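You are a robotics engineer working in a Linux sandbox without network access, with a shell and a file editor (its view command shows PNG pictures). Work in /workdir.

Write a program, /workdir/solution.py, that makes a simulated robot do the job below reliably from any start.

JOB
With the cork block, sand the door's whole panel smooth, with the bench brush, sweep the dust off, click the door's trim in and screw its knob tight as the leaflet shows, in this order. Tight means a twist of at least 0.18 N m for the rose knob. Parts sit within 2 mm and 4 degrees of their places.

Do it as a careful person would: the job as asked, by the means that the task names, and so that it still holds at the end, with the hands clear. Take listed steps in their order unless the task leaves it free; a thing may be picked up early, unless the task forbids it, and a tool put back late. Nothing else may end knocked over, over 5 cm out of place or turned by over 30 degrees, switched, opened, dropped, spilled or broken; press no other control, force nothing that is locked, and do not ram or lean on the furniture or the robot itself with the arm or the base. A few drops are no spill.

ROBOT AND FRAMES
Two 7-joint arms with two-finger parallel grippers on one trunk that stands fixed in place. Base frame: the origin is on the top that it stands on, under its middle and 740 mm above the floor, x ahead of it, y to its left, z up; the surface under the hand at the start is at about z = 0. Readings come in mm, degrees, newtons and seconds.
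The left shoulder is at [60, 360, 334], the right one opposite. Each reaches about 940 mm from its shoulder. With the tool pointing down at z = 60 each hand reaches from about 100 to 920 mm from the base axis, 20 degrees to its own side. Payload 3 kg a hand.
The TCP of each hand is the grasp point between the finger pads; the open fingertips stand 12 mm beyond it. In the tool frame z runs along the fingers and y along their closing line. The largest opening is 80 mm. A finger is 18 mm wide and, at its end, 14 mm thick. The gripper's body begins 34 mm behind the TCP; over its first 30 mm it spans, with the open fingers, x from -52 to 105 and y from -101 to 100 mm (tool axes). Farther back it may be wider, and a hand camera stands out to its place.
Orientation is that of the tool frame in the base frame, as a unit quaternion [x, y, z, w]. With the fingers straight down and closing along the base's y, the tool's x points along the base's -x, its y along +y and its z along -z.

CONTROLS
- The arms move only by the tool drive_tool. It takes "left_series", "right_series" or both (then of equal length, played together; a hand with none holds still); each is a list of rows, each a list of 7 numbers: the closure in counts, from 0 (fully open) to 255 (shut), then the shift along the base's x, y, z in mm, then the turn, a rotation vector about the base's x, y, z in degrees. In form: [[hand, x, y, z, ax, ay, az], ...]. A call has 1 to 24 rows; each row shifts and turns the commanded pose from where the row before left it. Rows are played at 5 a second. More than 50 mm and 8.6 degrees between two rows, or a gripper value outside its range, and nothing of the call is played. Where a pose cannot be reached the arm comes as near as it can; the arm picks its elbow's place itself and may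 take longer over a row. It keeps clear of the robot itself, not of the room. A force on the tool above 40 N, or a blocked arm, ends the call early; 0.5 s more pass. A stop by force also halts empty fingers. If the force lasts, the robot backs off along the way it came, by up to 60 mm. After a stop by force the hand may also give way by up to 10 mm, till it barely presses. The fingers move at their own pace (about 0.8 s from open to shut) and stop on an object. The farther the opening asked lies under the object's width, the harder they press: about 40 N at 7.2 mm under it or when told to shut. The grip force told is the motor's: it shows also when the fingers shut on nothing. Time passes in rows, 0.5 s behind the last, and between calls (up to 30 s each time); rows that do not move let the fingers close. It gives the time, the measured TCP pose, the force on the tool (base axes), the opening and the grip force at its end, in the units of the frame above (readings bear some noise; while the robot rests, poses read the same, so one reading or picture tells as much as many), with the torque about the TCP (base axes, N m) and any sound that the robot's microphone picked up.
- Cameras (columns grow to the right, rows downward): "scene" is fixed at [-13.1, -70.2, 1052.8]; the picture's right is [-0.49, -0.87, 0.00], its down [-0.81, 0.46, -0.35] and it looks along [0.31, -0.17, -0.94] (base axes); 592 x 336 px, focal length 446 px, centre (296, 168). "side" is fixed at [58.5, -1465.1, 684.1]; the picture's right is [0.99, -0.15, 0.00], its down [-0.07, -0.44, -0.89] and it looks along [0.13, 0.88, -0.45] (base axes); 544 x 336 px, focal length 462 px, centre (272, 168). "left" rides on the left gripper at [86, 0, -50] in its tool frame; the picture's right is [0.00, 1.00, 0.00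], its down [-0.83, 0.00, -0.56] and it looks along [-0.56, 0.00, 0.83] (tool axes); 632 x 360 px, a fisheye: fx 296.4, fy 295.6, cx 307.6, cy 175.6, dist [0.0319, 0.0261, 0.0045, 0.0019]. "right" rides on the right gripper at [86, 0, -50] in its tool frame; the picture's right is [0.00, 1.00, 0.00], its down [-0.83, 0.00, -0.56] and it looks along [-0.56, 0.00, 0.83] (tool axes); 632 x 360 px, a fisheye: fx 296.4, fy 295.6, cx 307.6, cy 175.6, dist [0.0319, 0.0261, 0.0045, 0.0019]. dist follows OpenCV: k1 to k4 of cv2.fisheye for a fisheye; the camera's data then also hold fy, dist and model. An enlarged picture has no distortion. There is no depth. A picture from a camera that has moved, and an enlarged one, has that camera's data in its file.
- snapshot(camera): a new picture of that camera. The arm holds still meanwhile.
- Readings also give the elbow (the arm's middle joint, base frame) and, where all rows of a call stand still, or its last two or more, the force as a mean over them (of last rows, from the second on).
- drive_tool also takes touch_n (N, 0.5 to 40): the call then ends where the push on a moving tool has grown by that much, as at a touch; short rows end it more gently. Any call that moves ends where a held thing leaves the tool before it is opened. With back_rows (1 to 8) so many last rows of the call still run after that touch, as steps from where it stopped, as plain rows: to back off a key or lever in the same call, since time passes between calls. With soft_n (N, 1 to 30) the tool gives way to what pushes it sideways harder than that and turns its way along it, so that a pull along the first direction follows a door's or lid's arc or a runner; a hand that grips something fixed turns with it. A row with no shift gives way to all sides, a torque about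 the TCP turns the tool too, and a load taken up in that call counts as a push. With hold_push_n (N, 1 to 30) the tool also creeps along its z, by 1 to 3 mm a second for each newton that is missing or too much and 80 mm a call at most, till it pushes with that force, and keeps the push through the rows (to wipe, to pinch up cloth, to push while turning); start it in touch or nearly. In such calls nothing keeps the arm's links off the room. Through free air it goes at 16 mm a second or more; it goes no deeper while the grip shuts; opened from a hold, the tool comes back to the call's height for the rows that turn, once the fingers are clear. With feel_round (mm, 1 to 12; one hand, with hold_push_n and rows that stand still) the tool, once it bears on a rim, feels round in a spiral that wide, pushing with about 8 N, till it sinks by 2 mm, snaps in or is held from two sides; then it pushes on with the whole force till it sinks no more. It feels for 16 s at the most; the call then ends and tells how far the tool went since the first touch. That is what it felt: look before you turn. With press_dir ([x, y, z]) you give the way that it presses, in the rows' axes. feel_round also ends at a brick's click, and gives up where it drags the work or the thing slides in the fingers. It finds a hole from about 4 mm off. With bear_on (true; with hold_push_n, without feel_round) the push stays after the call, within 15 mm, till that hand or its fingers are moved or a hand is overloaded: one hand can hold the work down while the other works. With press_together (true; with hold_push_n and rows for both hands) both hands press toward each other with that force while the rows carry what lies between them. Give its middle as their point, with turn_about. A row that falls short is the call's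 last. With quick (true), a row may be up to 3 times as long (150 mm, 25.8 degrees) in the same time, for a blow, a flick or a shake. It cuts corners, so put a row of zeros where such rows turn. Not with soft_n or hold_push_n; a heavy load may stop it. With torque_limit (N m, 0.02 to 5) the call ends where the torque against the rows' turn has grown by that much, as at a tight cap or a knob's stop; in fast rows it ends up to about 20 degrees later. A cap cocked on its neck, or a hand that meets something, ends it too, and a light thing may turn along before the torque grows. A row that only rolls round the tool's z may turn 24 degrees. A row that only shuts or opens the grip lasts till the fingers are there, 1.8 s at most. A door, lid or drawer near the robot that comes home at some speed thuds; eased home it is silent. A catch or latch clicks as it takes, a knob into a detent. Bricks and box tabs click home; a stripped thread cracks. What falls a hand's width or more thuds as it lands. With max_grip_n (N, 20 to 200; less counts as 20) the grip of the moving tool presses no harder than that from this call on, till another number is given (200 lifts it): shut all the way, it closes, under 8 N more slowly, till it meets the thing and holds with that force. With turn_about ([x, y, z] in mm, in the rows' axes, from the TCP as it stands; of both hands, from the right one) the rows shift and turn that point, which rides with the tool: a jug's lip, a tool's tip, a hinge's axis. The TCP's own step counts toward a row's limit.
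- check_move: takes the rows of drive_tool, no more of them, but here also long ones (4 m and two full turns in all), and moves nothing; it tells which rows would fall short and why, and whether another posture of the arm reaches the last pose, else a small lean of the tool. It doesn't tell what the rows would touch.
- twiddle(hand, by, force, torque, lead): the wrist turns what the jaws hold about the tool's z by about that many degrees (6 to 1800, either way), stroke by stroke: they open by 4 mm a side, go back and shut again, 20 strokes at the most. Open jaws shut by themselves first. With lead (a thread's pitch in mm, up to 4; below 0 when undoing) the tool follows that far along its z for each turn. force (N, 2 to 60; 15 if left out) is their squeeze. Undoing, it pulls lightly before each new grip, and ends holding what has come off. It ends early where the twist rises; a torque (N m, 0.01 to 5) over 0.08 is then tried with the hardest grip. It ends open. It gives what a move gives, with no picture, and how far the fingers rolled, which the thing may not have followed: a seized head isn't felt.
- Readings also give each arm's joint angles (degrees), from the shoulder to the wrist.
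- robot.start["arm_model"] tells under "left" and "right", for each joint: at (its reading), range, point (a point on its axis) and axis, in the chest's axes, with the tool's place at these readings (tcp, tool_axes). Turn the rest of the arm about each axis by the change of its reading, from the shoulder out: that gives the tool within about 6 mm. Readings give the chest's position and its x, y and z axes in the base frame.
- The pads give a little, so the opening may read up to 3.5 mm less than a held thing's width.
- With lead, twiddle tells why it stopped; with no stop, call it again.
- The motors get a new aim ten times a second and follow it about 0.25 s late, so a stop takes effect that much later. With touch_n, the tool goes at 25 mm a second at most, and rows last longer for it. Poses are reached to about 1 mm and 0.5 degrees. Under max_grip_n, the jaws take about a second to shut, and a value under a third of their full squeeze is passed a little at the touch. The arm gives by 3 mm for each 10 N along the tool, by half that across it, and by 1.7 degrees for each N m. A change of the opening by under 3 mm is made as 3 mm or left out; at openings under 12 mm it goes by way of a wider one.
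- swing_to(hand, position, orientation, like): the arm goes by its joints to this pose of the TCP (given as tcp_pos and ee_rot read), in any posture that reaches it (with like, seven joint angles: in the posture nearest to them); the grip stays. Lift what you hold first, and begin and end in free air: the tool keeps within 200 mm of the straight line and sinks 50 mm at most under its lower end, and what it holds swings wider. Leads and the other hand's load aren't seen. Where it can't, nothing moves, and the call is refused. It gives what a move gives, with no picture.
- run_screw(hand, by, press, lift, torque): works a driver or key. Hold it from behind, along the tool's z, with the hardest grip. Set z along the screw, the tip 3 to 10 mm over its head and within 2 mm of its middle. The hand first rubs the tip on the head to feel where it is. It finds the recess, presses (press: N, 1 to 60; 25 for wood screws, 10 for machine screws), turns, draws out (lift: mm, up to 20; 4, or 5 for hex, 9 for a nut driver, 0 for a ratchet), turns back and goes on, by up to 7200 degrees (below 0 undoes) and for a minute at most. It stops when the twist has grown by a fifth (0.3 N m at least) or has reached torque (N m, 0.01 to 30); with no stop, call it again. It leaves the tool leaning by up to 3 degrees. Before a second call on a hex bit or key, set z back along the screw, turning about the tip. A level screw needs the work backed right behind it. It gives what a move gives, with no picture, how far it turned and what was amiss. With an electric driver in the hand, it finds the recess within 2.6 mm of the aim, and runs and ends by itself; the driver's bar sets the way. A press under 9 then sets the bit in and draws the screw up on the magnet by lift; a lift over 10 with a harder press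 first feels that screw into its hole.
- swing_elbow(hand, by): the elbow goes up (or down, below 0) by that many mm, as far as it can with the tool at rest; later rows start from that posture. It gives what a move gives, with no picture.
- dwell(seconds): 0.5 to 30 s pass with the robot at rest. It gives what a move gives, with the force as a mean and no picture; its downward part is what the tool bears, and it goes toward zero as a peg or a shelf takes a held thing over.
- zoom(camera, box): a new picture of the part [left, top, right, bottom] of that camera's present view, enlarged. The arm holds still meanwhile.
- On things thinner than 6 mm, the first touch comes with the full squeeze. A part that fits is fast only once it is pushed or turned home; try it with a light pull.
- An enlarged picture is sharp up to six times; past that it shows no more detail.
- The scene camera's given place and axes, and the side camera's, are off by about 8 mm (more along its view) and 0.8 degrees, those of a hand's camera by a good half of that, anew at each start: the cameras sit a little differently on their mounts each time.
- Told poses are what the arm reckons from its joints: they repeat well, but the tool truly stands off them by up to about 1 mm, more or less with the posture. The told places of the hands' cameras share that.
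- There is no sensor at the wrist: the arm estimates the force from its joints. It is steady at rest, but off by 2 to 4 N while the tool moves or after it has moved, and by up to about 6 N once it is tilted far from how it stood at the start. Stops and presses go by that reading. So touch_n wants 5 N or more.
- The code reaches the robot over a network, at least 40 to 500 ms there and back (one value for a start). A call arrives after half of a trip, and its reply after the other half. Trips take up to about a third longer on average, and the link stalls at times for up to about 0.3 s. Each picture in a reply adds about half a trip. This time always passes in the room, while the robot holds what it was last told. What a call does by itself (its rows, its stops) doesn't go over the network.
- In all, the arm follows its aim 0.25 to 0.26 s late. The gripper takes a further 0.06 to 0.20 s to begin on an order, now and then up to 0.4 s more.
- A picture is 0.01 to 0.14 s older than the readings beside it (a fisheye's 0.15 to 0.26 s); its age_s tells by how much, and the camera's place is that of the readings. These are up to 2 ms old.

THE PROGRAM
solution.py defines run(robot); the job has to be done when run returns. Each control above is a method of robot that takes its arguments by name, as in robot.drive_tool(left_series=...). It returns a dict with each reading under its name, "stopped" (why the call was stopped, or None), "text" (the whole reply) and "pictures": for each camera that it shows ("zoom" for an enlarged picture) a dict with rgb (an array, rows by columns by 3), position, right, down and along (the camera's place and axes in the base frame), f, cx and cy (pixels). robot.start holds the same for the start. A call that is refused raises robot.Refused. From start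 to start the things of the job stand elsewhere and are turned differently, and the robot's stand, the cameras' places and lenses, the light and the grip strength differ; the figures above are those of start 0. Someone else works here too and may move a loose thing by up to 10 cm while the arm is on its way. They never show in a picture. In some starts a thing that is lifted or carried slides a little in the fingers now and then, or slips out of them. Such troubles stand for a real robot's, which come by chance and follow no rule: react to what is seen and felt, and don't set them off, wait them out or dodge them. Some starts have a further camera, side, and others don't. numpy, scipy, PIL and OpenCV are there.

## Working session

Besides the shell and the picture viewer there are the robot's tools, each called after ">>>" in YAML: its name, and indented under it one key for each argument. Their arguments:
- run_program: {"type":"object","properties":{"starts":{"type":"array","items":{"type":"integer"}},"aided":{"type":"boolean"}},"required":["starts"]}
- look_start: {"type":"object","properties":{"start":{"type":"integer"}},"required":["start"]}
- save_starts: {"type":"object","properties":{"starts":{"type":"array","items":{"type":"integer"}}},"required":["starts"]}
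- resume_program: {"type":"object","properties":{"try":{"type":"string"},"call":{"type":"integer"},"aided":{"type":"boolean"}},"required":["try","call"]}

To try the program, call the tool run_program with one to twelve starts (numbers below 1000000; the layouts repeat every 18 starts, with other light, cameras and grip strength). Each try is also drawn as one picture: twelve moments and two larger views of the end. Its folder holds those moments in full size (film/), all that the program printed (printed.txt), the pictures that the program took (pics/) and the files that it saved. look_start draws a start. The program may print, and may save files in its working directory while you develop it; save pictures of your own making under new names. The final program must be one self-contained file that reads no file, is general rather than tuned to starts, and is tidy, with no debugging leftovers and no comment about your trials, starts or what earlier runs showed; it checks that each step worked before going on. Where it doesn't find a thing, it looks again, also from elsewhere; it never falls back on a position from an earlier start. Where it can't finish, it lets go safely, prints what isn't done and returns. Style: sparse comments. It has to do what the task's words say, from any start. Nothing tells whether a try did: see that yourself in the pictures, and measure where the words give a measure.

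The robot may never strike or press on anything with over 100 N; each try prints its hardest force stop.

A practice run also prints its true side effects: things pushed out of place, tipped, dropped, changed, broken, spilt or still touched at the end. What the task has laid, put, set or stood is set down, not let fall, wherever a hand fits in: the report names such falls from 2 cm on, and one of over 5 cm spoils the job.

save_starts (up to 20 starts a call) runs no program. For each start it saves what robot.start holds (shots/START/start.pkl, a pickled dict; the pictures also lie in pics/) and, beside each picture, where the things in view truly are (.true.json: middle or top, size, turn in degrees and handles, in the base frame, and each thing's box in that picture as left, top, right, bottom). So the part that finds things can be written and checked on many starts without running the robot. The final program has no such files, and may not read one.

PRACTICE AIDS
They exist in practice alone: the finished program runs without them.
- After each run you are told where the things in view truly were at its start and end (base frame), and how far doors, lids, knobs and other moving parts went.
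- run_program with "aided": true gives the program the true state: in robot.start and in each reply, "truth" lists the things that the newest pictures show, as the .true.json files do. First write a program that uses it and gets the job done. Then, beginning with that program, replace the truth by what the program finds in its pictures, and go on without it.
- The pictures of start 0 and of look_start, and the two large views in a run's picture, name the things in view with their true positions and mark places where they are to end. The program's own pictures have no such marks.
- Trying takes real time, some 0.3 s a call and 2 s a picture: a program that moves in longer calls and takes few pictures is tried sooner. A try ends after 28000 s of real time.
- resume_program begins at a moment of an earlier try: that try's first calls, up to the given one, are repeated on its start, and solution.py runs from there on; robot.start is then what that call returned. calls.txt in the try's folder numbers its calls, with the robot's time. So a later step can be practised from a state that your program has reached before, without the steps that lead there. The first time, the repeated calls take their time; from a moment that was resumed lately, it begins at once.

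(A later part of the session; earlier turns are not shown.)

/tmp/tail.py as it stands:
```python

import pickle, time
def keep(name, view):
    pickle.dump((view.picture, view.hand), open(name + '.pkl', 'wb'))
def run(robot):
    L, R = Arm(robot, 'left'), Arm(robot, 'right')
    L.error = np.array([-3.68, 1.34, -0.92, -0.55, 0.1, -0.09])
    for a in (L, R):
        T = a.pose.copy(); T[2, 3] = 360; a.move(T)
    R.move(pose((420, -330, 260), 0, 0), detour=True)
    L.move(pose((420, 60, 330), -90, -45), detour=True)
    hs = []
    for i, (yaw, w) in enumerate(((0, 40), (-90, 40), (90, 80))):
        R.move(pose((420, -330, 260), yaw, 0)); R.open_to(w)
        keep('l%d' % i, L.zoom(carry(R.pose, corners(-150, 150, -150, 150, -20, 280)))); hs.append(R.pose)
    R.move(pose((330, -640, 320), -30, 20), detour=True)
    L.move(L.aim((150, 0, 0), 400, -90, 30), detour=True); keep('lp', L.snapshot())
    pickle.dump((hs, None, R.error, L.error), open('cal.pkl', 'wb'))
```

```bash
cd /workdir; cat src/d_things.py src/e_scene.py
```

```text
def box_lines(size, eye):
    """The outline of a box as seen from a point in its own frame."""
    limits = np.array([block(size).min(0), block(size).max(0)])
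    facing = np.array([eye < limits[0], eye > limits[1]])
    rows = []
    for k, a, b in product(range(3), (0, 1), (0, 1)):
        i, j = (k + 1) % 3, (k + 2) % 3
        if facing[a, i] != facing[b, j]:
            for s in np.linspace(limits[0, k] + 1.5, limits[1, k] - 1.5, min(int(size[k] / 1.5), 40)):
                point, outward = np.zeros(3), np.zeros(3)
                point[[k, i, j]] = s, limits[a, i], limits[b, j]
                outward[[i, j]] = 2 * a - 1, 2 * b - 1
                rows.append((point, np.eye(3)[k], outward))
    return tuple(np.array(rows).transpose(1, 0, 2))


def blobs(mask, least):
    """Masks of the connected patches of at least so many pixels."""
    clean = cv2.morphologyEx(mask.astype(np.uint8), cv2.MORPH_OPEN, np.ones((3, 3)))
    count, labels, stats, _ = cv2.connectedComponentsWithStats(cv2.morphologyEx(clean, cv2.MORPH_CLOSE, np.ones((3, 3))))
    return [labels == i for i in range(1, count) if stats[i, cv2.CC_STAT_AREA] >= least]


def pixels(mask):
    return np.argwhere(mask)[:, ::-1].astype(float)


def pixel_size(view, z):
    return (view.eye[2] - z) / view.picture['f']


def footprint(view, mask, z):
    """Pose, length and width of the smallest rectangle round a patch."""
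    middle, sides, yaw = cv2.minAreaRect(view.ground(pixels(mask), z)[:, :2].astype(np.float32))
    return pose((*middle, z), wrap(yaw + 90 * (sides[1] > sides[0]), 180)), max(sides), min(sides)


def fit_trim(view, mask, floor):
    """The trim that best explains a gold patch lying at this height, if any does."""
    rough, length, width = footprint(view, mask, floor + 6)
    image = -view.gold * cv2.dilate(mask.astype(np.uint8), np.ones((7, 7)))
    best = (0.8, None)
    for kind in TRIM:
        size = SIZE[kind]
        if -5 < length - size[0] < 28 and -5 < width - size[1] < 28:
            T, _ = fit_pose(view, product([image], (8, 6, 2 + 4 * pixel_size(view, floor))), partial(box_lines, size),
                            raised(rough, -6), (20, 20, 1e-3, 40, 1e-3, 1e-3))
            covered = view.cover(carry(T, block(size))) & ~view.hidden
            overlap = (covered & mask).sum() / (covered | mask).sum()
            if overlap > best[0]:
                best = (overlap, Thing(kind, pose(T[:3, 3], wrap(angles(T)[0], 90 if kind == 'rose' else 180))))
    return best[1]


def likeness(view, kind, floor):
    """How much each pixel looks like a kind of thing: by its colour, or by the cork's grain."""
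    scale = 1 / pixel_size(view, floor)
    yellow = cv2.GaussianBlur(view.yellow, (0, 0), 1.5 * scale)
    if kind == 'cork block':
        grey = view.rgb.astype(np.float32).mean(2) / np.median(view.rgb.mean(2))
        grain = abs(cv2.GaussianBlur(grey, (0, 0), 0.7 * scale) - cv2.GaussianBlur(grey, (0, 0), 1.8 * scale))
        grain = cv2.medianBlur(np.clip(grain * 5000, 0, 255).astype(np.uint8), 2 * int(5 * scale) + 1)
        like = np.clip((grain - np.median(grain)) / 30, 0, 1) * np.exp(-((yellow - 0.05) / 0.1) ** 4) * (view.warm > 0.35)
    elif kind == 'brush':
        like = np.exp(-((yellow - 0.13) / 0.055) ** 2) * (view.warm > 0.35)
    elif kind == 'knob':
        like = (view.yellow < -0.17) & (view.warm > 0.1)
    else:
        like = view.gold > 0.38
    return (like * ~view.hidden).astype(np.float32)


def locate(view, image, shape, T, half):
    """Score and pose of the shape, made of rectangles, that best covers a likeness on the xy plane of a frame."""
    extent = abs(np.reshape(shape, (-1, 2, 2))).max((0, 2)) + 12
    for reach, step, yaws in ((half, 3, range(0, 360, 6)), (extent.max() + 20, 1, range(-5, 6))):
        x, y = np.meshgrid(*[np.arange(-(e // step), e // step + 1) * step for e in extent])
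        top = np.float32(np.any([(x0 < x) & (x < x1) & (y0 < y) & (y < y1) for x0, x1, y0, y1 in shape], 0))
        score, T = match(view, image, np.where(top, 1 / top.sum(), -1 / (1 - top).sum()), T, reach, step, yaws, cv2.TM_CCORR)
    return score, T


def find_tool(view, kind, floor, centre, half):
    top = floor + SIZE[kind][2] - 3
    score, T = locate(view, likeness(view, kind, floor), [box_of(kind)[:4]], pose((*centre[:2], top)), half)
    return Thing(kind, pose((*T[:2, 3], floor), wrap(angles(T)[0], 180))) if score > 0.56 else None


def find_knob(view, foot):
    """The knob standing upright, by the middle of its pink head."""
    for mask in blobs(likeness(view, 'knob', foot), 300 / pixel_size(view, foot) ** 2):
        middle = view.ground(pixels(mask).mean(0), foot + HEAD_HEIGHT)[0]
        if 26 < footprint(view, mask, foot + HEAD_HEIGHT)[2] < 44:
            return Thing('knob', pose((*middle[:2], foot)))
    return None


def ripple(view, T, length):
    """How much the brightness varies along x, in each of the bands 2 mm apart that run along a frame."""
    flat = cv2.GaussianBlur(view.flat(view.light, T, (length / 2 - 4, 12), 0.5), (0, 0), 1.5)
    return np.median(abs(np.diff(flat)), 1)[::4]


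def find_astray(view, kind, frame, half):
    """Pose of a thing that may lie any way up, and whether it is upright; a long thing's top points up or along y."""
    distance = norm(view.ground(pixels(view.blue >= 0), frame[2, 3]) - frame[:3, 3], axis=1).reshape(view.blue.shape)
    image = np.float32(np.where(view.hidden, 0.4, likeness(view, kind, frame[2, 3])) * np.clip(1.1 - distance / 600, 0, 1))
    frame = raised(frame, 33 if kind in TOOLS else 14)
    fits = [locate(view, image, shape, frame, half) for shape in OUTLINES.get(kind, [[box_of(kind)[:4]]])]
    best = np.argmax([score for score, _ in fits])
    score, T = fits[best]
    if score < 0.42:
        return None
    upright, period = True, 180
    if kind == 'knob':
        pink = np.float32(pixels(view.flat(image, T, (30, 30), 0.5) > 0.5))
        upright = len(pink) > 0.87 * np.pi * cv2.minEnclosingCircle(pink)[1] ** 2
    elif kind == 'rose':
        upright, period = best == 0 and ripple(view, T, 30)[4:9].mean() > 0.008, (90, 180)[best]
    elif kind == 'brush':
        bands = np.median(view.flat(view.light, T, (40, 24), 4), 1)
        upright, T = min(bands[[0, -1]]) > bands[6] - 0.5, T @ pose(yaw=180 * (bands[0] > bands[-1]))
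        T = T @ pose((0, -9 * (not upright), 0))
    elif 'strip' in kind:
        bands = ripple(view, T, SIZE[kind][0])
        upright, T = bands[5:8].min() > 0.012, T @ pose(yaw=180 * (bands[:6].sum() > bands[7:].sum()))
    yaw = angles(inv(frame) @ T)[0]
    return T @ pose(yaw=wrap(yaw, period if upright or kind == 'rose' else 360) - yaw), upright


def find_feet(view, door):
    """Points where the leaflets, or the wall behind them, meet the bench."""
    frame, step = pose((*view.eye[:2], door[2, 3] - DOOR_HEIGHT)), 4
    paper = (view.warm < 0.2) & (abs(view.yellow) < 0.12) & ~view.cover(carry(door, corners(*DOOR, 0, 0)), 5)
    bench = (view.warm > 0.25) & (cv2.GaussianBlur(view.yellow, (0, 0), 2) < np.median(view.yellow) + 0.04) & ~view.hidden
    paper, bench = (view.flat(mask.astype(np.float32), frame, (400, 400), step) for mask in (paper, bench))
    middle = len(paper) // 2
    feet = []
    for row in range(len(paper)):
        for column in middle + np.flatnonzero(paper[row, middle:] > 0.5):
            if paper[row, column:column + 15].sum() > 7:
                if bench[row, column - 5:column].sum() > 2:
                    feet.append((column - middle, row - middle, 0))
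                break
    feet = np.reshape(feet, (-1, 3))
    straight = (abs(feet[:, None] - feet[None]) <= (1, 3, 0)).all(2).sum(1) >= 4
    return carry(frame, feet[straight] * step)


def find_clutter(view, floor):
    """Points on whatever else differs from the bench; a long patch counts as a post at its near end."""
    bench = np.maximum(cv2.medianBlur(np.clip(view.warm * 100, 0, 255).astype(np.uint8), 101) / 100, np.median(view.warm))
    gold = view.gold > 0.38
    points = [view.ground(pixels(mask)[::7], floor + 14) for mask in blobs(gold & ~view.hidden, 100)]
    for mask in blobs((view.warm > bench + 0.3) & ~gold & ~view.hidden, 300):
        shadow = view.ground(pixels(mask), floor) - view.eye
        outward = pose(yaw=np.degrees(np.arctan2(*shadow.mean(0)[1::-1])))
        (near, left, _), (far, right, _) = np.percentile(shadow @ outward[:3, :3], (0, 100), axis=0)
        radius = min(right - left, far - near, 30) / 2
        height = (view.eye[2] - floor) * max(1 - (near + radius) / max(far - radius, 1), 0) + 10
        post = grid(near + np.linspace(0, 2 * radius, 5), (left + right) / 2 * near / far + np.linspace(-radius, radius, 5),
                    np.arange(0, height, 10))
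        points.append(carry(outward, post) + (*view.eye[:2], floor))
    return np.concatenate(points + [np.zeros((0, 3))])


def judge_panel(view, door):
    """The share of the panel's marks that are still brown ridges, and the green haze of dust between them."""
    logs = view.flat(cv2.GaussianBlur(view.logs, (0, 0), 1 / pixel_size(view, door[2, 3])), door, PANEL, 1)
    disc = cv2.getStructuringElement(cv2.MORPH_ELLIPSE, (25, 25))
    red, green, _ = np.moveaxis(cv2.morphologyEx(logs, cv2.MORPH_BLACKHAT, disc), -1, 0)
    ridges = np.mean((red < 1.1 * green)[green > 0.08])
    yellow = cv2.GaussianBlur(view.flat(view.yellow, door, (PANEL[0], 101), 1), (0, 0), 1.5)
    floor = np.median(cv2.erode(yellow, disc), axis=1)
    clean = np.mean([np.percentile(rows, 10) for rows in (yellow[:5], yellow[-5:])])
    return ridges, np.median(floor[20:-20]) - clean


def surface(T, box, gap=5):
    """Points on the top and the sides of a box."""
    points = grid(*[np.linspace(low, high, int((high - low) / gap) + 2) for low, high in np.reshape(box, (3, 2))])
    return carry(T, points[(points == box[1::2]).any(1) | (points == box[::2])[:, :2].any(1)])


def clearance(T, boxes, points):
    """Distance from the nearest point to the boxes of a frame; below zero where a point lies inside one."""
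    limits = np.reshape(boxes, (-1, 3, 2))
    local = carry(inv(T), points)
    local = local[((local > limits.min((0, 2)) - 12) & (local < limits.max((0, 2)) + 12)).all(1)].T[:, None]
    out = np.maximum(limits[..., 0].T[..., None] - local, local - limits[..., 1].T[..., None])
    return (norm(np.maximum(out, 0), axis=0) + np.minimum(out.max(0), 0)).min(initial=12)


def crowding(T, width, points):
    return max(10 - clearance(T, HAND_BOXES + finger_boxes(width), points), 0) ** 2 / 4


class Scene:
    """The door, what has been fitted to it, and what the last survey showed round it."""

    def __init__(self, door, shoulders):
        self.door, self.floor = door, door[2, 3] - DOOR_HEIGHT
        turn, z = grid(np.radians(np.arange(-120, 121, 7)), np.arange(0, 450, 15)).T
        column = np.c_[np.where(z < 250, 103, 125)[:, None] * np.c_[np.cos(turn), np.sin(turn)], z]
        self.columns = [column + shoulder * (1, 1, 0) for shoulder in shoulders]
        self.fitted, self.things, self.feet = [], [], {}
        self.clutter = np.zeros((0, 3))

    def over_door(self, p):
        x, y, _ = carry(inv(self.door), p)
        return DOOR[0] < x < DOOR[1] and DOOR[2] < y < DOOR[3]

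    def level(self, p):
        """Height of whatever a thing at this place would rest on."""
        points = self.obstacles()
        return points[norm(points[:, :2] - p[:2], axis=1) < 6, 2].max(initial=self.floor)

    def hide(self, view, things, grow):
        for thing in things:
            view.hidden |= view.cover(carry(thing.pose, corners(*box_of(thing.kind))), grow)

    def find(self, view, kinds, centre, half):
        """The loose things of these kinds that a view shows."""
        self.hide(view, self.fitted, 3)
        things = []
        for on_door, level in enumerate((self.floor, self.door[2, 3])):
            found = [find_tool(view, kind, level, centre, half) for kind in kinds if kind in TOOLS]
            if 'knob' in kinds:
                found.append(find_knob(view, max(level, self.floor + SIZE['holder'][2] - STUD_LENGTH)))
            if set(kinds) & set(TRIM):
                found += [fit_trim(view, mask, level) for mask in blobs(likeness(view, 'trim', level), 500 / pixel_size(view, level) ** 2)
                          if self.over_door(view.ground(pixels(mask).mean(0), self.door[2, 3] + 6)[0]) == on_door]
            things += [thing for thing in found if thing and thing.kind in kinds and self.over_door(thing.pose[:3, 3]) == on_door]
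        return things

    def update(self, view, spot):
        self.feet[spot] = find_feet(view, self.door)
        self.things = self.find(view, SIZE, view.eye, 400)
        self.things += [Thing('holder', pose((*thing.pose[:2, 3], self.floor))) for thing in self.things if thing.kind == 'knob']
        self.hide(view, self.things, 5)
        view.hidden |= view.cover(carry(self.door, np.concatenate([corners(*box) for box in JIG])), 5)
        self.clutter = find_clutter(view, self.floor)

    def candidates(self, kind):
        """The things of a kind; one that lies on the door comes before all others."""
        things = [thing for thing in self.things if thing.kind == kind]
        return [thing for thing in things if self.over_door(thing.pose[:3, 3])] or things

    def obstacles(self, but=None):
        feet = np.concatenate(list(self.feet.values()))
        leaflets = (feet[:, None] + np.outer(np.arange(0, 266, 12), (0.51, 0, 1))).reshape(-1, 3)
        back = feet[:, 0].max(initial=feet[:, 0].min(initial=self.door[0, 3] + 200) + 200)
        wall = grid([back], np.arange(-900, 600, 20), np.arange(0, 700, 20))
        points = [surface(self.door, box, 8) for box in JIG] + [self.clutter, leaflets, wall, *self.columns]
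        points += [surface(thing.pose, box_of(thing.kind)) for thing in self.things + self.fitted if thing is not but]
        return np.concatenate(points)

    def free_places(self, kind, near):
        """Clear spots of the bench beside the door, round a point."""
        points, reach = self.obstacles(), SIZE[kind][0] / 2 + 35
        side = np.sign(near[1] - self.door[1, 3])
        spots = grid(self.door[0, 3] + np.arange(-100, 101, 25), self.door[1, 3] + side * np.arange(230, 381, 25), [self.floor])
        return [pose(p) for p in spots if clearance(pose(p), [(-reach, reach, -50, 50, 0, 60)], points) > 0][::2]


# For each kind: how high over its underside the fingertips end, how the hand may be turned and shifted on it,
# and the gap between it and each open finger.
GRIPS = {'rose': (4, (0, 90, 180, 270), (0,), 9),
         'long strip': (4, (0, 180), (-15, -30, 0), 9),
         'short strip': (4, (0, 180), (0, -15, 15, -30, 30), 9),
         'plate': (3.5, (0, 90, 180, 270), (0,), 9),
         'cork block': (14, (0, 180), (0,), 9),
         'brush': (27, (0, 180), (0,), 9),
         'knob': (29, range(0, 360, 30), (0,), 9)}
ASTRAY_GRIPS = {'rose': (4, (0, 90, 180, 270), (0, -8, 8), 8),
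                'long strip': (4, (0, 180), (0, -20, 20, -40, 40, -60, 60), 9),
                'short strip': (4, (0, 180), (0, -20, 20, -40, 40), 9),
                'plate': (3.5, (0, 90, 180, 270), (0, -8, 8), 8),
                'cork block': (14, (0, 180), (0, -20, 20), 12),
                'brush': (14, (0, 180), (0, -20, 20), 21),
                'knob': (2, (0, 180), (0,), 9)}

Grip = namedtuple('Grip', 'kind hand width opening')
Plan = namedtuple('Plan', 'cost arm thing grip place')
PITCHES, AWKWARD, WORST = (20, 10, 28, 0), 30, 90


def make_grip(kind, tips, yaw, shift, pitch, gap):
    """A grip gives the hand's pose in the thing's frame."""
    hand = pose(yaw=yaw) @ pose((shift, 0, 0), 0, pitch)
    hand[2, 3] = tips - carry(hand, corners(-9, 9, 0, 0, -FINGERTIP, 0))[:, 2].min()
    width = SIZE[kind][yaw % 180 == 0]
    return Grip(kind, hand, width, min(width + 2 * gap, 80))


def grips(kind, table, pitches):
    """Ways to hold a thing, each with its cost."""
    tips, yaws, shifts, gap = table[kind]
    for yaw, shift, pitch, narrow in product(yaws, shifts, pitches, (0, 1)):
        grip = make_grip(kind, tips, yaw, shift, pitch, gap - 4 * narrow)
        yield abs(pitch - 17) / 10 + abs(shift - shifts[0]) / 10 + narrow + (grip.width > 60), grip


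def best_plan(scene, arms, things, places, table=GRIPS, pitches=PITCHES, preference=8):
    """The easiest way to take one of these things to one of these places; the first place is preferred."""
    best = Plan(WORST, None, None, None, None)
    for thing in things:
        obstacles = scene.obstacles(but=thing)
        for (arm, change), (cost, grip) in product(arms.items(), grips(thing.kind, table, pitches)):
            pick = thing.pose @ grip.hand
            cost += change + max(arm.strain(raised(pick, dz)) for dz in (0, CLOSE_UP))
            if cost < best.cost:
                cost += max(crowding(raised(pick, dz), width, obstacles) for dz, width in ((0, grip.opening), (50, 80), (CLOSE_UP, 80)))
            for k, place in enumerate(places if cost < best.cost else []):
                put = place @ grip.hand
                total = cost + preference * (k > 0) + max(arm.strain(raised(put, dz)) for dz in (0, 40))
                if total < best.cost:
                    total += crowding(raised(put, 8), grip.width + 8, obstacles)
                if total < best.cost:
                    best = Plan(total, arm, thing, grip, place)
    return best
```

```bash
cd /workdir; sed -n 1,260p src/f_job.py
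```

```text
class Job:
    def __init__(self, robot):
        self.robot, self.sounds = robot, []
        self.left, self.right = Arm(robot, 'left', self.sounds), Arm(robot, 'right', self.sounds)
        self.arm, self.scene, self.origin = self.right, None, None
        self.last_seen, self.homes, self.haze = {}, {}, 0
        # The kind of the thing that has been touched and is not yet known to lie safely again.
        self.astray = None

    # Getting about

    def other(self):
        return self.left if self.arm is self.right else self.right

    def arms(self, kind=None):
        """The arms that may take a thing, each with the cost of changing to it; a tool has to get back to its place."""
        arms = {self.arm: 0, self.other(): 3}
        if kind in TOOLS and kind in self.homes:
            return {min(arms, key=lambda arm: norm(self.homes[kind][:3, 3] - arm.shoulder)): 0}
        return arms

    def use(self, arm, towards):
        if arm is not self.arm:
            self.travel(self.arm.rest)
            self.arm.straighten(self.arm.rest)
            self.arm = arm
            arm.face(towards)
        return arm

    def travel(self, target):
        """Go to a pose by the lowest of a few routes that keeps clear of everything."""
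        arm = self.arm
        points = self.scene.obstacles() if self.scene else np.zeros((0, 3))
        hang = arm.load.hand[2, 3] if arm.load else FINGERTIP
        lane = self.scene.door[0, 3] if self.scene else target[0, 3]
        best = (-np.inf, None)
        for level, by_lane in product((60, 85, 130, HIGH - FINGERTIP), (False, True)):
            z = max(level + hang, arm.pose[2, 3], target[2, 3])
            start, end = (raised(T, z - T[2, 3]) for T in (arm.pose, target))
            stops = [start, end]
            if by_lane:
                stops[1:1] = [arm.unfolded(pose((min(lane - T[0, 3], 0), 0, 0)) @ T) for T in stops]
            across = [T for a, b in zip(stops, stops[1:]) for T in arm.path(a, b, 30, detour=True)]
            room = min(min(clearance(T, HAND_BOXES + finger_boxes(arm.width), points),
                           clearance(T @ inv(arm.load.hand), [box_of(arm.load.kind)], points) if arm.load else 12) for T in across)
            if room > best[0] + 1:
                best = (room, arm.path(arm.pose, start, 25) + across + arm.path(end, target, 25))
            if room > 11:
                break
        arm.follow(best[1])

    def back_off(self):
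        """After a mishap: put down what is held, and rise clear."""
        arm = self.arm
        if arm.load and not self.snapped():
            try:
                arm.move(raised(arm.pose, 30), 10)
                self.lower(self.origin)
            except Failed:
                if arm.load:
                    arm.move(raised(arm.pose, -arm.pose[2, 3]), 2, touch_n=6)
        arm.open_to(min(arm.width + 10, 80))
        arm.move(raised(arm.pose, max(130 - arm.pose[2, 3], 0)), 20)

    def attempt(self, step, tries=6):
        for _ in range(tries):
            try:
                if self.astray and not self.snapped():
                    self.retrieve()
                step()
                return True
            except (Failed, self.robot.Refused) as trouble:
                print('Trouble:', trouble)
            try:
                self.back_off()
            except (Failed, self.robot.Refused) as trouble:
                print('Trouble in backing off:', trouble)
        return False

    # Looking

    def calibrate(self, arm, door, middle, stations, firmness):
        self.use(arm, door[:3, 3]).open_to(80)
        views = []
        for yaw, pitch, distance in stations:
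            target = arm.aim(carry(door, (0, middle, 0)), distance, yaw, pitch)
            arm.move(target, detour=True)
            views.append(arm.zoom(carry(door, corners(-95, 95, -182, 132, 0, 0))))
        arm.move(raised(arm.pose, HIGH - arm.pose[2, 3]))
        door, arm.error = calibrate(views, door, firmness)
        white = np.median(views[0].flat(views[0].logs, door @ pose((0, 134, 0)), (80, 4), 1), (0, 1))
        arm.white = arm.white + white - white[1]
        return door

    def find_door(self):
        for arm in (self.left, self.right):
            arm.move(raised(arm.pose, HIGH - arm.pose[2, 3]))
        for arm in (self.left, self.right):
            arm.move(arm.rest, detour=True)
        arm = self.arm = self.right
        for y in (-330, -60, -560):
            arm.move(arm.unfolded(pose((400, y, HIGH), 0, 25)), detour=True)
            view = arm.snapshot()
            score, door = match(view, view.blue, door_template(3), pose((*view.eye[:2], DOOR_HEIGHT)), 420, 3, range(0, 360, 4))
            if score > 0.65:
                break
        else:
            raise Failed('the door was not seen')
        stations = ((0, 30, 300), (0, 0, 330), (70, 10, 330), (60, 35, 280), (-70, 10, 330), (-60, 35, 280))
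        door = self.calibrate(arm, door, -25, stations, 0.01)
        scene = Scene(door, [self.left.shoulder, self.right.shoulder])
        arm.move(pose((door[0, 3] + 80, door[1, 3], HIGH), 0, 10), detour=True)
        scene.feet['door'] = find_feet(arm.snapshot(), door)
        self.calibrate(self.left, door, 20, ((-10, 30, 280), (-30, 10, 330), (-110, 0, 300), (-70, 10, 250)), 1)
        self.scene = scene

    def look_down(self, point, distance, half):
        target = self.arm.aim(point, distance, 0, 34)
        if self.arm.strain(target) > 10:
            target = self.use(self.other(), point).aim(point, distance, 0, 34)
        obstacles = self.scene.obstacles()
        for _ in range(20):
            if clearance(target, HAND_BOXES + finger_boxes(80), obstacles) < 5:
                target = pose((-10, 0, 0)) @ target
        self.travel(target)
        self.arm.straighten(target)
        self.arm.open_to(80)
        return self.arm.zoom(point + corners(-half, half, -half, half, 0, 0))

    def survey(self, spot):
        """Look over the bench from high over a spot given from the door."""
        self.scene.update(self.look_down(np.array([*self.scene.door[:2, 3] + spot, self.scene.floor]), 480, 400), spot)
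        self.last_seen.update({thing.kind: spot for thing in self.scene.things})

    def choose(self, kind, places):
        """Look for a thing, from one spot after another, until there is a way to take it."""
        scene = self.scene

        def plan_for(places, **options):
            return best_plan(scene, self.arms(kind), scene.candidates(kind), places, **options)
        for spot in dict.fromkeys([self.last_seen.get(kind, SPOTS[0]), *SPOTS]):
            self.survey(spot)
            plan = plan_for(places)
            if plan.cost > AWKWARD and kind in TRIM:
                aside = plan_for(scene.free_places(kind, self.arm.pose[:3, 3]), pitches=(*PITCHES, -10, -20))
                if aside.cost + 10 < plan.cost:
                    self.take(aside)
                    self.set_down(aside.place)
                    self.astray = None
                    self.survey(spot)
                    plan = plan_for(places)
            if plan.arm:
                return plan
        raise Failed(f'no {kind} was seen that can be taken')

    # Taking and putting down

    def grasp(self, T, grip, above):
        """Lower the open fingers round a thing until they are there or touch something, and lift it."""
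        arm, pick = self.arm, T @ grip.hand
        self.origin, self.astray = T, grip.kind
        arm.open_to(grip.opening)
        arm.move(raised(pick, above + 7), 25)
        arm.settle(raised(pick, above), np.zeros((1, 3)), 0.5)
        if arm.move(pick, 3, touch_n=12):
            # A finger has landed on something: note that for the next try, and slip past it with less room.
            tips = grid([0], np.array([-1, 1]) * (arm.width / 2 + 7), [-FINGERTIP])
            self.scene.clutter = np.r_[self.scene.clutter, carry(arm.pose, tips)]
            arm.move(raised(arm.pose, 4))
            arm.open_to(min(grip.width + 3, grip.opening))
            if arm.move(pick, 2, touch_n=8):
                arm.move(raised(arm.pose, 2))
        arm.open_to(0, max_grip_n=200)
        if arm.width < 7:
            raise Failed(f'the fingers did not close on the {grip.kind}')
        x, _, z = carry(inv(pick), arm.pose[:3, 3])
        arm.load = grip._replace(hand=grip.hand @ pose((x, 0, z)), width=arm.width)
        arm.move(raised(arm.pose, 25), 10)

    def take(self, plan):
        """Look closely at the planned thing, grip it and check the grip."""
        arm, thing, grip = self.use(plan.arm, plan.thing.pose[:3, 3]), plan.thing, plan.grip
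        self.scene.things = [other for other in self.scene.things if other is not thing]
        arm.open_to(80)
        self.travel(raised(thing.pose @ grip.hand, CLOSE_UP))
        view = arm.zoom(carry(thing.pose, block(np.add(SIZE[thing.kind], (60, 60, 0)))))
        near = [found.pose for found in self.scene.find(view, [thing.kind], thing.pose[:3, 3], 100) if apart(found.pose, thing.pose) < 12]
        if not near:
            raise Failed(f'the {thing.kind} is no longer where it was seen')
        yaw = angles(thing.pose)[0]
        T = pose(near[0][:3, 3], yaw + wrap(angles(near[0])[0] - yaw, 90))
        self.homes.setdefault(thing.kind, T @ pose(yaw=angles(grip.hand)[0]))
        self.grasp(T, grip, SIZE[thing.kind][2] + 14 - GRIPS[thing.kind][0])
        if not -4.5 < arm.width - grip.width < 1.2 or arm.load.hand[2, 3] - grip.hand[2, 3] > 3:
            raise Failed(f'the {thing.kind} does not sit right in the fingers')

    def lower(self, place):
        """Bring the held thing down on a place until it touches; tells how far over the place that was."""
        target = place @ self.arm.load.hand
        self.travel(raised(target, 22))
        if apart(self.arm.pose, target) > 15:
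            raise Failed('the arm does not reach its place')
        self.arm.move(raised(target, -12), 1.5, touch_n=6)
        return self.arm.pose[2, 3] - target[2, 3]

    def release(self):
        arm = self.arm
        arm.open_to(max(arm.load.opening, arm.width + 10))
        arm.move(raised(arm.pose, 60), 15)

    def set_down(self, place):
        self.lower(place)
        self.release()

    # Recovering what has gone astray

    def seek(self, kind, near, tray):
        """Find a thing that may lie any way up, first from high up and then from right over it."""
        scene = self.scene

        def look(p, distance, reach):
            frame, half = pose((*p[:2], scene.level(p)), angles(tray)[0]), SIZE[kind][0] / 2 + reach
            view = self.look_down(frame[:3, 3], distance, half)
            scene.hide(view, scene.fitted + [thing for thing in scene.things if thing.kind != 'holder'], 3)
            return find_astray(view, kind, frame, half)
        for p in [near] + [scene.door[:2, 3] + spot for spot in SPOTS[:3]]:
            found = look(p, 450, 220)
            found = found and look(found[0][:3, 3], 280, 45)
            if found:
                T, upright = found
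                return pose((*T[:2, 3], scene.level(T[:3, 3])), angles(T)[0]), upright
        self.astray = None
        raise Failed(f'the {kind} was not found again')

    def pick_up(self, arm, T, grip):
        self.use(arm, T[:3, 3])
        self.travel(raised(T @ grip.hand, 80))
        self.grasp(T, grip, 45)

    def hand_over(self, kind, T):
        """Roll a long thing a quarter turn about its length by passing it from the right hand to the left."""
        giver, taker = self.right, self.left
        self.pick_up(giver, T, make_grip(kind, ASTRAY_GRIPS[kind][0], 0, 35, 0, ASTRAY_GRIPS[kind][3]))
        self.travel(pose(MEETING))
        giver.move(pose(MEETING, roll=45))
        grip = make_grip(kind, GRIPS[kind][0], 0, -35, 0, 15)
        target = giver.pose @ inv(giver.load.hand) @ pose((0, -giver.width / 2, grip.width / 2), roll=-90) @ grip.hand
        taker.open_to(grip.opening)
        taker.face(np.add(MEETING, (0, 200, 0)))
        taker.move(target @ pose((0, 0, 90)))
        taker.move(target, 5, touch_n=14)
        taker.open_to(0, max_grip_n=200)
        if taker.width > 7:
            self.arm, taker.load = taker, grip._replace(width=taker.width)
        idle = self.other()
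        idle.open_to(min(idle.width + 24, 80))
        idle.move(idle.pose @ pose((0, 0, 90)), 15)
        idle.move(idle.rest, detour=True)
```

```bash
cd /workdir; sed -n 260,500p src/f_job.py; cat dev/tail.py; cat dev/lg.sh
```

```text
        idle.move(idle.rest, detour=True)
        self.arm.move(pose(self.arm.pose[:3, 3]))
        self.origin = T @ pose(yaw=180 * (self.arm is taker))

    def scoop_knob(self, T):
        """Take the knob if it leans on its stud, which then touches early when tipped down; else tip it towards that."""
        arm = self.right
        self.pick_up(arm, T, make_grip('knob', 1.5, 0, 0, 43, 9))
        once, twice = (T @ pose(pitch=k * (KNOB_LEAN - 90)) for k in (1, 2))
        if self.lower(once) < 7.5:
            if self.lower(twice) > 7.5:
                self.lower(once)
            self.release()
            return False
        leaning = pose((0, 0, HEAD_RADIUS + 2), 0, KNOB_LEAN) @ pose((0, 0, -HEAD_HEIGHT))
        self.origin, arm.load = T @ leaning, arm.load._replace(hand=inv(leaning) @ arm.load.hand)
        arm.move(raised(arm.pose, 50), 15)
        return True

    def retrieve(self):
        """Lay the thing that has gone astray on the panel and turn it the right way up; the knob stays in the hand."""
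        kind, near, tray = self.astray, self.arm.pose[:3, 3], self.scene.door @ pose((25, 0, 0), 90)
        for _ in range(8):
            T, upright = self.seek(kind, near, tray)
            near, on_tray = tray[:3, 3], apart(T, tray) < 35 and abs(angles(inv(tray) @ T)[0]) < 30
            if upright and (on_tray or kind == 'knob'):
                if self.scene.over_door(T[:3, 3]):
                    self.last_seen[kind] = SPOTS[2]
                return
            if not on_tray:
                plan = best_plan(self.scene, self.arms(), [Thing(kind, T)], [tray, tray @ pose(yaw=180)], ASTRAY_GRIPS,
                                 preference=0 if upright or kind == 'rose' else 40)
                if not plan.arm:
                    raise Failed(f'the {kind} lies where it cannot be taken')
                self.pick_up(plan.arm, T, plan.grip)
                self.set_down(plan.place)
            elif kind == 'knob':
                if self.scoop_knob(T):
                    return
            elif kind == 'rose':
                self.pick_up(self.right, T, make_grip(kind, 1.5, 0, 0, 45, 9))
                self.set_down(tray @ pose((15, 0, 15), 0, -70))
            else:
                self.hand_over(kind, T)
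                self.set_down(self.origin)
        raise Failed(f'the {kind} could not be set upright')

    # Sanding and sweeping

    def inspect_panel(self):
        door = self.scene.door
        arm = self.use(self.right, door[:3, 3])
        self.travel(arm.aim(door[:3, 3], 260, 0, 30))
        arm.open_to(80)
        return judge_panel(arm.zoom(carry(door, corners(-60, 60, -105, 105, 0, 0))), door)

    def rub(self, kind, force, strokes):
        """Press a tool on the panel and draw it to and fro between these points; then put it back."""
        door = self.scene.door
        self.take(self.choose(kind, [door]))
        arm = self.arm
        stops = [door @ pose((x, y, 0)) @ arm.load.hand for x, y in [(0, 0)] + strokes]
        self.lower(door)
        arm.press(force, 4)
        catches = 0
        for i in range(1, len(stops), 2):
            line = [raised(T, arm.pose[2, 3] - T[2, 3]) for T in stops[i:i + 2]]
            way = [T for a, b in zip([arm.pose] + line, line) for T in arm.path(a, b, 25)]
            catches += arm.follow(way, hold_push_n=force, press_dir=[0, 0, -1])
            if catches > 2:
                raise Failed(f'the {kind} keeps catching on something')
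        arm.move(raised(arm.pose, 25), 10)
        self.set_down(self.homes[kind] @ pose(yaw=angles(arm.load.hand)[0]))
        self.astray = None

    def sand(self):
        lengthwise = [(x, y) for x in (8, -8) * 4 for y in (72, -72)]
        self.rub('cork block', 12, lengthwise + [(x, y) for y in (-70, 70) for x in (8, -8) * 4])
        ridges, self.haze = self.inspect_panel()
        if ridges > 0.06:
            raise Failed('the panel is still rough')

    def sweep(self):
        self.rub('brush', 7, [(x, y) for x in (8, -8) * 2 for y in (95, -95)])
        if self.inspect_panel()[1] > max(0.009, self.haze - 0.011):
            raise Failed('the panel is still dusty')

    # Trim

    def sight(self, mouth):
        """Measure the held part and its pocket in one picture; gives the hand's pose with the part in the mouth."""
        arm, scene = self.arm, self.scene
        size = SIZE[arm.load.kind]
        part = arm.pose @ inv(arm.load.hand)
        view = arm.zoom(np.r_[carry(part, block(size)), carry(mouth, block(np.add(size, (50, 50, -size[2]))))])
        scene.hide(view, scene.fitted, 4)
        outline = -np.clip(view.warm, 0.4, 0.75) - 2 * np.clip(cv2.GaussianBlur(view.yellow, (0, 0), 1.5), 0.12, 0.25)
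        stages = [(outline, 7), (outline, 4), (view.blue, 2), (view.blue, 1.2), (view.blue, 0.8)]
        part, seen = fit_pose(view, stages, partial(box_lines, size), part, (2, 0.5, 3, 0.7, 1, 0.3))
        if agreement(seen) < 0.3:
            raise Failed(f'the {arm.load.kind} sits askew in the fingers')
        scene.hide(view, scene.fitted + [Thing(arm.load.kind, part)], 6)
        empty = [pocket for pocket in POCKETS if all(apart(thing.pose, scene.door @ seat(pocket)) > 5 for thing in scene.fitted)]
        lines = place_lines(inv(mouth) @ scene.door, join([pocket_lines(pocket, 3) for pocket in empty]))
        mouth, seen = fit_pose(view, product([view.blue], (3, 2, 1.2, 0.8)), lambda _: lines, mouth, (2, 2, 0.3, 0.2, 0.05, 0.05))
        arm.load = arm.load._replace(hand=inv(part) @ view.hand)
        return mouth

    def insert(self, mouth):
        """Set the held part into its pocket; gives the pocket's mouth as it was measured."""
        arm = self.arm
        kind = arm.load.kind
        inward = np.sign(carry(inv(mouth), self.scene.door[:3, 3])[1])
        for _ in range(3):
            self.travel(mouth @ pose((0, 22 * inward * ('strip' in kind), 30)) @ arm.load.hand)
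            measured = self.sight(mouth)
            target = measured @ arm.load.hand
            arm.creep(arm.path(arm.pose, raised(target, 14), 15))
            arm.settle(raised(target, 3), carry(inv(arm.load.hand), block(SIZE[kind])), 0.3)
            if arm.sink(target, POCKET_DEPTH + 2, 1.2, [3]):
                return measured
            arm.move(raised(arm.pose, 20), 7)
        raise Failed(f'the {kind} did not go into its pocket')

    def snapped(self):
        heard = ' '.join(self.sounds)
        return heard.rfind('snap') > heard.rfind('pop')

    def click(self, kind, mouth, grip):
        """Press a part that lies in its pocket home with the shut fingertips."""
        arm = self.arm
        arm.open_to(0)
        hand = pose((0, 0, 0), *angles(mouth @ grip.hand))
        tip = carry(hand, (9 * np.sign(angles(hand)[1].round()), 0, -FINGERTIP))
        top = carry(mouth, (0, 0, box_of(kind)[5] - POCKET_DEPTH))
        arm.move(pose(top - tip + (0, 0, 10)) @ hand, 15)
        arm.move(pose(top - tip + (0, 0, 3.5)) @ hand, 4)
        if kind == 'plate':
            arm.press(12, 8)
            home = (arm.pose[:3, 3] + tip - top)[2] < 2
        else:
            for force in (10, 15, 20, 25, 30):
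                if not self.snapped():
                    arm.press(force, 4)
            if not self.snapped():
                arm.move(raised(arm.pose, -3), 0.5, touch_n=9)
            home = self.snapped()
        arm.move(raised(arm.pose, 35), 10)
        if not home:
            raise Failed(f'the {kind} did not go home')

    def fit(self, pocket):
        kind, mouth = pocket[0], self.scene.door @ seat(pocket)
        if not self.snapped():
            plan = self.choose(kind, [mouth @ pose(yaw=yaw) for yaw in range(0, 360, 90 if kind == 'rose' else 180)])
            self.take(plan)
            mouth, grip = self.insert(plan.place), self.arm.load
            self.arm.open_to(grip.width + 10)
            self.arm.move(raised(self.arm.pose, 28), 10)
            self.click(kind, mouth, grip)
        self.astray = None
        self.sounds.clear()
        self.scene.fitted.append(Thing(kind, raised(mouth, -POCKET_DEPTH)))

    # Knob

    def hole(self):
        plate = self.scene.fitted[-1]
        return pose(carry(plate.pose, (0, 0, box_of('plate')[5])))

    def set_knob(self):
        """Stand the knob's stud in the plate's hole."""
        places = [self.hole() @ pose(yaw=yaw) for yaw in range(0, 360, 15)]
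        if self.arm.load:
            place = min(places, key=lambda T: self.arm.strain(T @ self.arm.load.hand))
        else:
            plan = self.choose('knob', places)
            self.take(plan)
            place = plan.place
        arm = self.arm
        target = place @ arm.load.hand
        self.travel(raised(target, 15))
        for _ in range(3):
            arm.settle(raised(target, 7), np.zeros((1, 3)), 0.3)
            if arm.sink(target, STUD_LENGTH, 4, [3, 6]):
                break
        else:
            raise Failed('the knob did not go into its hole')
        arm.open_to(50)
        self.astray = None
        arm.move(raised(arm.pose, 50), 10)

    def screw_knob(self):
        """Run the knob down in long strokes with a light grip, tighten it, and feel that it has come down."""
        hole = self.hole()
        arm = self.use(self.right, hole[:3, 3])
        grasp = raised(hole, HEAD_HEIGHT - STUD_LENGTH + 4)
        arm.open_to(46)
        self.travel(arm.unfolded(raised(grasp, 220) @ pose(pitch=10)))
        # This near the shoulder the hand only points straight down with the elbow swung aside.
        arm.swing(raised(grasp, 220), 1)
        arm.move(raised(grasp, 25), 25)
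        arm.settle(grasp, np.zeros((1, 3)), 0.3)
        for stroke in range(20):
            arm.roll(arm.joints[6] + 150)
            arm.open_to(0, max_grip_n=20)
            if abs(arm.width - 2 * HEAD_RADIUS) > 4:
                raise Failed('the fingers did not close on the knob')
            seated = arm.roll(-239, torque_limit=0.3)
            arm.open_to(46, max_grip_n=200)
            if seated and arm.tighten(TWIST):
                break
        else:
            raise Failed('the knob did not come tight')
        arm.open_to(46)
        arm.roll(arm.joints[6] + 75)
        top = raised(hole, SIZE['knob'][2] - STUD_LENGTH + FINGERTIP) @ pose(yaw=angles(arm.pose)[0])
        arm.move(raised(top, 14), 10)
        arm.open_to(0)
        arm.move(raised(top, -3), 0.7, touch_n=7)
        proud = arm.pose[2, 3] - top[2, 3]
        arm.move(raised(grasp, 220) @ pose(yaw=angles(arm.pose)[0]), 20)
        if proud > 3:
            raise Failed('the knob jammed before it was down')


def run(robot):
    job = Job(robot)
    steps = [('finding the door', job.find_door), ('sanding the panel', job.sand), ('sweeping the dust off', job.sweep)]
    steps += [(f'clicking in a {pocket[0]}', partial(job.fit, pocket)) for pocket in POCKETS]
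    steps += [('setting the knob in', job.set_knob), ('screwing the knob tight', job.screw_knob)]
    while steps and job.attempt(steps[0][1]):
        steps.pop(0)
    job.attempt(lambda: job.travel(job.arm.rest), 2)
    print('Not done: ' + '; '.join(name for name, _ in steps) if steps else 'The job is done.')


# ---- development hooks (not part of the final program)
import pickle as _pk
np.set_printoptions(precision=2, suppress=True, linewidth=200)
_n = [0]
_logf = []
def log(*a):
    if not _logf: _logf.append(open('log.txt', 'w'))
    print(*a, file=_logf[0], flush=True)
def _keep(tag, view, *extra):
    _n[0] += 1
    _pk.dump((view.picture, view.hand, view._args, extra), open('%03d_%s.pkl' % (_n[0], tag), 'wb'))
_vi = View.__init__
def _vinit(self, picture, hand, error, width, white):
    _vi(self, picture, hand, error, width, white); self._args = (error, width, white)
View.__init__ = _vinit
_z = Arm.zoom
def _zoom(self, points):
    import sys
    v = _z(self, points); f = sys._getframe(1); job = f.f_locals.get('self')
    _keep((f.f_back if f.f_code.co_name == 'look_down' else f).f_code.co_name, v, self.side, tuple(self.load) if self.load else None, job.scene.door if getattr(job, 'scene', None) else None,
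          [tuple(t) for t in job.scene.fitted] if getattr(job, 'scene', None) else None, f.f_locals.get('mouth'))
    return v
Arm.zoom = _zoom
def _st(a):
    r = a.reply; s = a.side
    return '%s t%.0f p%s a%s F%s w%.1f q%s' % (s[0], r['clock'], a.pose[:3, 3].round(1), angles(a.pose).round(1), np.round(r[s + '_contact_force']).astype(int), a.width, np.round(r[s + '_joint angles']).astype(int))
_calls = [0]
_rd = Arm.read
def _read(self, reply):
    o = _rd(self, reply)
    if reply.get('stopped') and 'as much as was asked' not in reply['stopped']: log('   STOP', reply['stopped'][:230], _st(self))
    ex = [l for l in reply.get('text', '').split('\n') if l and 'allow a turn' not in l and not l.startswith(('left_', 'right_', 'clock', 'chest', 'stops so', 'stopped', 'hardest press', 'heard'))]
    if ex and reply is not self.robot.start: log('   note', str(ex)[:260])
    return o
Arm.read = _read
def _wrap(cls, name, show):
    f = getattr(cls, name)
    def g(self, *a, **k):
        r = f(self, *a, **k); show(self, r, *a, **k); return r
    setattr(cls, name, g)
_wrap(Job, 'choose', lambda j, p, *a: log('plan', p.thing.kind, p.arm.side, 'cost %.0f' % p.cost, 'at', p.thing.pose[:3, 3].round(), '%.0f' % angles(p.thing.pose)[0], 'grip', p.grip.hand[:3, 3].round(), angles(p.grip.hand)[:2].round(), p.grip.opening, 'to', p.place[:2, 3].round(), '%.0f' % angles(p.place)[0]))
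_wrap(Job, 'take', lambda j, r, p: log('  took, close-up shift', (j.origin[:3, 3] - p.thing.pose[:3, 3]).round(1), _st(j.arm)))
_wrap(Job, 'pick_up', lambda j, r, a, T, g: log('  picked up', g.hand[:3, 3].round(), angles(g.hand)[:2].round(), 'dz %.1f' % (a.load.hand[2, 3] - g.hand[2, 3]), _st(a)))
_wrap(Job, 'seek', lambda j, r, k, *a: log('  seek', k, r[0][:3, 3].round(1), '%.0f' % angles(r[0])[0], 'upright' if r[1] else 'not upright'))
_wrap(Job, 'lower', lambda j, r, *a: log('  lowered %.1f' % r, _st(j.arm)))
_wrap(Job, 'find_door', lambda j, r: log('door', j.scene.door[:3, 3], angles(j.scene.door), j.right.error, j.left.error))
_wrap(Arm, 'press', lambda a, r, f, n, **k: log('    press', f, k or '', _st(a), ''.join(a.sounds)))
_wrap(Arm, 'settle', lambda a, r, T, pts, tol: tol < 0.4 and log('    settle miss', (a.pose[:3, 3] - T[:3, 3]).round(2), (angles(a.pose) - angles(T)).round(2), 'z %.1f' % T[2, 3]))
_sg = Job.sight
def _sight(self, mouth):
    h = self.arm.load.hand; m = _sg(self, mouth); d = h @ inv(self.arm.load.hand); e = inv(mouth) @ m
    log('    sight part', d[:3, 3], angles(d), 'mouth', e[:3, 3], angles(e)); return m
Job.sight = _sight
_fl = Arm.follow
def _follow(self, poses, **o):
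    r = _fl(self, poses, **o)
    if not o and norm(self.pose[:3, 3] - poses[-1][:3, 3]) > 4: log('   SHORT', poses[-1][:3, 3].round(), angles(poses[-1]).round(), _st(self))
    return r
Arm.follow = _follow
_rd2 = Arm.read
def _read2(self, reply):
    if reply.get('heard') and reply is not self.robot.start: log('   heard', reply['heard'], 't%.0f' % reply['clock'])
    return _rd2(self, reply)
Arm.read = _read2
def resumed(robot, n):
    s = _pk.load(open('/workdir/shots/%d/start.pkl' % (n % 18), 'rb'))
    class R:
        start = {**s, **{k: v for k, v in robot.start.items() if k != 'pictures'}}
        def __getattr__(self, k): return getattr(robot, k)
    return R()
def tr(r, *names):
    return [(t['name'][:9], t['centre'], t['yaw'], t['tilt']) for t in r.get('truth', []) if any(n in t['name'] for n in names)]
_wrap(Arm, 'sink', lambda a, r, T, d, e, rr: log('    sink', r, '%.1f' % (T[2, 3] - a.pose[2, 3]), _st(a)))
_wrap(Arm, 'tighten', lambda a, r, t: log('    tighten', r, _st(a)))
_wrap(Arm, 'swing', lambda a, r, T, s: log('    swing', _st(a)))
_wrap(Job, 'inspect_panel', lambda j, r: log('  panel', np.round(r, 3) * 100))
class Counting:
    def __init__(self, robot, n=0): self._r, self._n = robot, n
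    def __getattr__(self, k):
        f = getattr(self._r, k)
        if k in ('start', 'Refused'): return f
        def g(**kw):
            self._n += 1; return f(**kw)
        return g
_ji = Job.__init__
def _jinit(self, robot): _ji(self, Counting(robot))
Job.__init__ = _jinit
def state(job):
    return dict(arm=job.arm.side, arms={a.side: (a.error, a.white, a.closure) for a in (job.left, job.right)}, last_seen=job.last_seen, homes=job.homes, haze=job.haze, astray=job.astray,
                scene=job.scene and {**job.scene.__dict__, 'fitted': [tuple(t) for t in job.scene.fitted], 'things': [tuple(t) for t in job.scene.things]})
def restore(robot, n, f, call=None):
    job = Job(resumed(robot, n)); s = _pk.load(open(f, 'rb')); job.robot._n = call or int(f[-7:-4])
    for a in (job.left, job.right): a.error, a.white, a.closure = s['arms'][a.side]
    job.arm = getattr(job, s['arm']); job.last_seen, job.homes, job.haze = s['last_seen'], s['homes'], s['haze']; job.astray = s.get('astray')
    job.scene = Scene(s['scene']['door'], [job.left.shoulder, job.right.shoulder]); job.scene.__dict__.update(s['scene'])
    if 'leaflets' in s['scene']: job.scene.feet = {k: p[p[:, 2] < 1] for k, p in job.scene.__dict__.pop('leaflets').items()}
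    job.scene.fitted = [Thing(*t) for t in job.scene.fitted]; job.scene.things = [Thing(*t) for t in job.scene.things]
    return job
def _mark(job, what):
    n = job.robot._n; log('== call', n, 't%.0f' % job.arm.reply['clock'], what)
    _pk.dump(state(job), open('state_%03d.pkl' % n, 'wb'))
_rt = Job.retrieve
def _retrieve(self):
    _mark(self, 'retrieve ' + self.astray)
    try: _rt(self)
    except Exception as e: log('TROUBLE', repr(e)[:150], _st(self.arm)); raise
Job.retrieve = _retrieve
_at = Job.attempt
def _attempt(self, step, *a):
    def logged():
        if not self.arm.load: _mark(self, getattr(step, '__name__', None) or step.args)
        try: step()
        except Exception as e: log('TROUBLE', repr(e)[:150], _st(self.arm)); raise
    return _at(self, logged, *a)
Job.attempt = _attempt
#!/bin/bash
sed -E 's/stopped in row ([0-9]+) \([a-z]+ hand\): the force on the tool/row \1/; s/\(the readings are.*measured one//; s/changed by as much.*tool got/touch/' "$@" | cut -c1-${W:-190}
```

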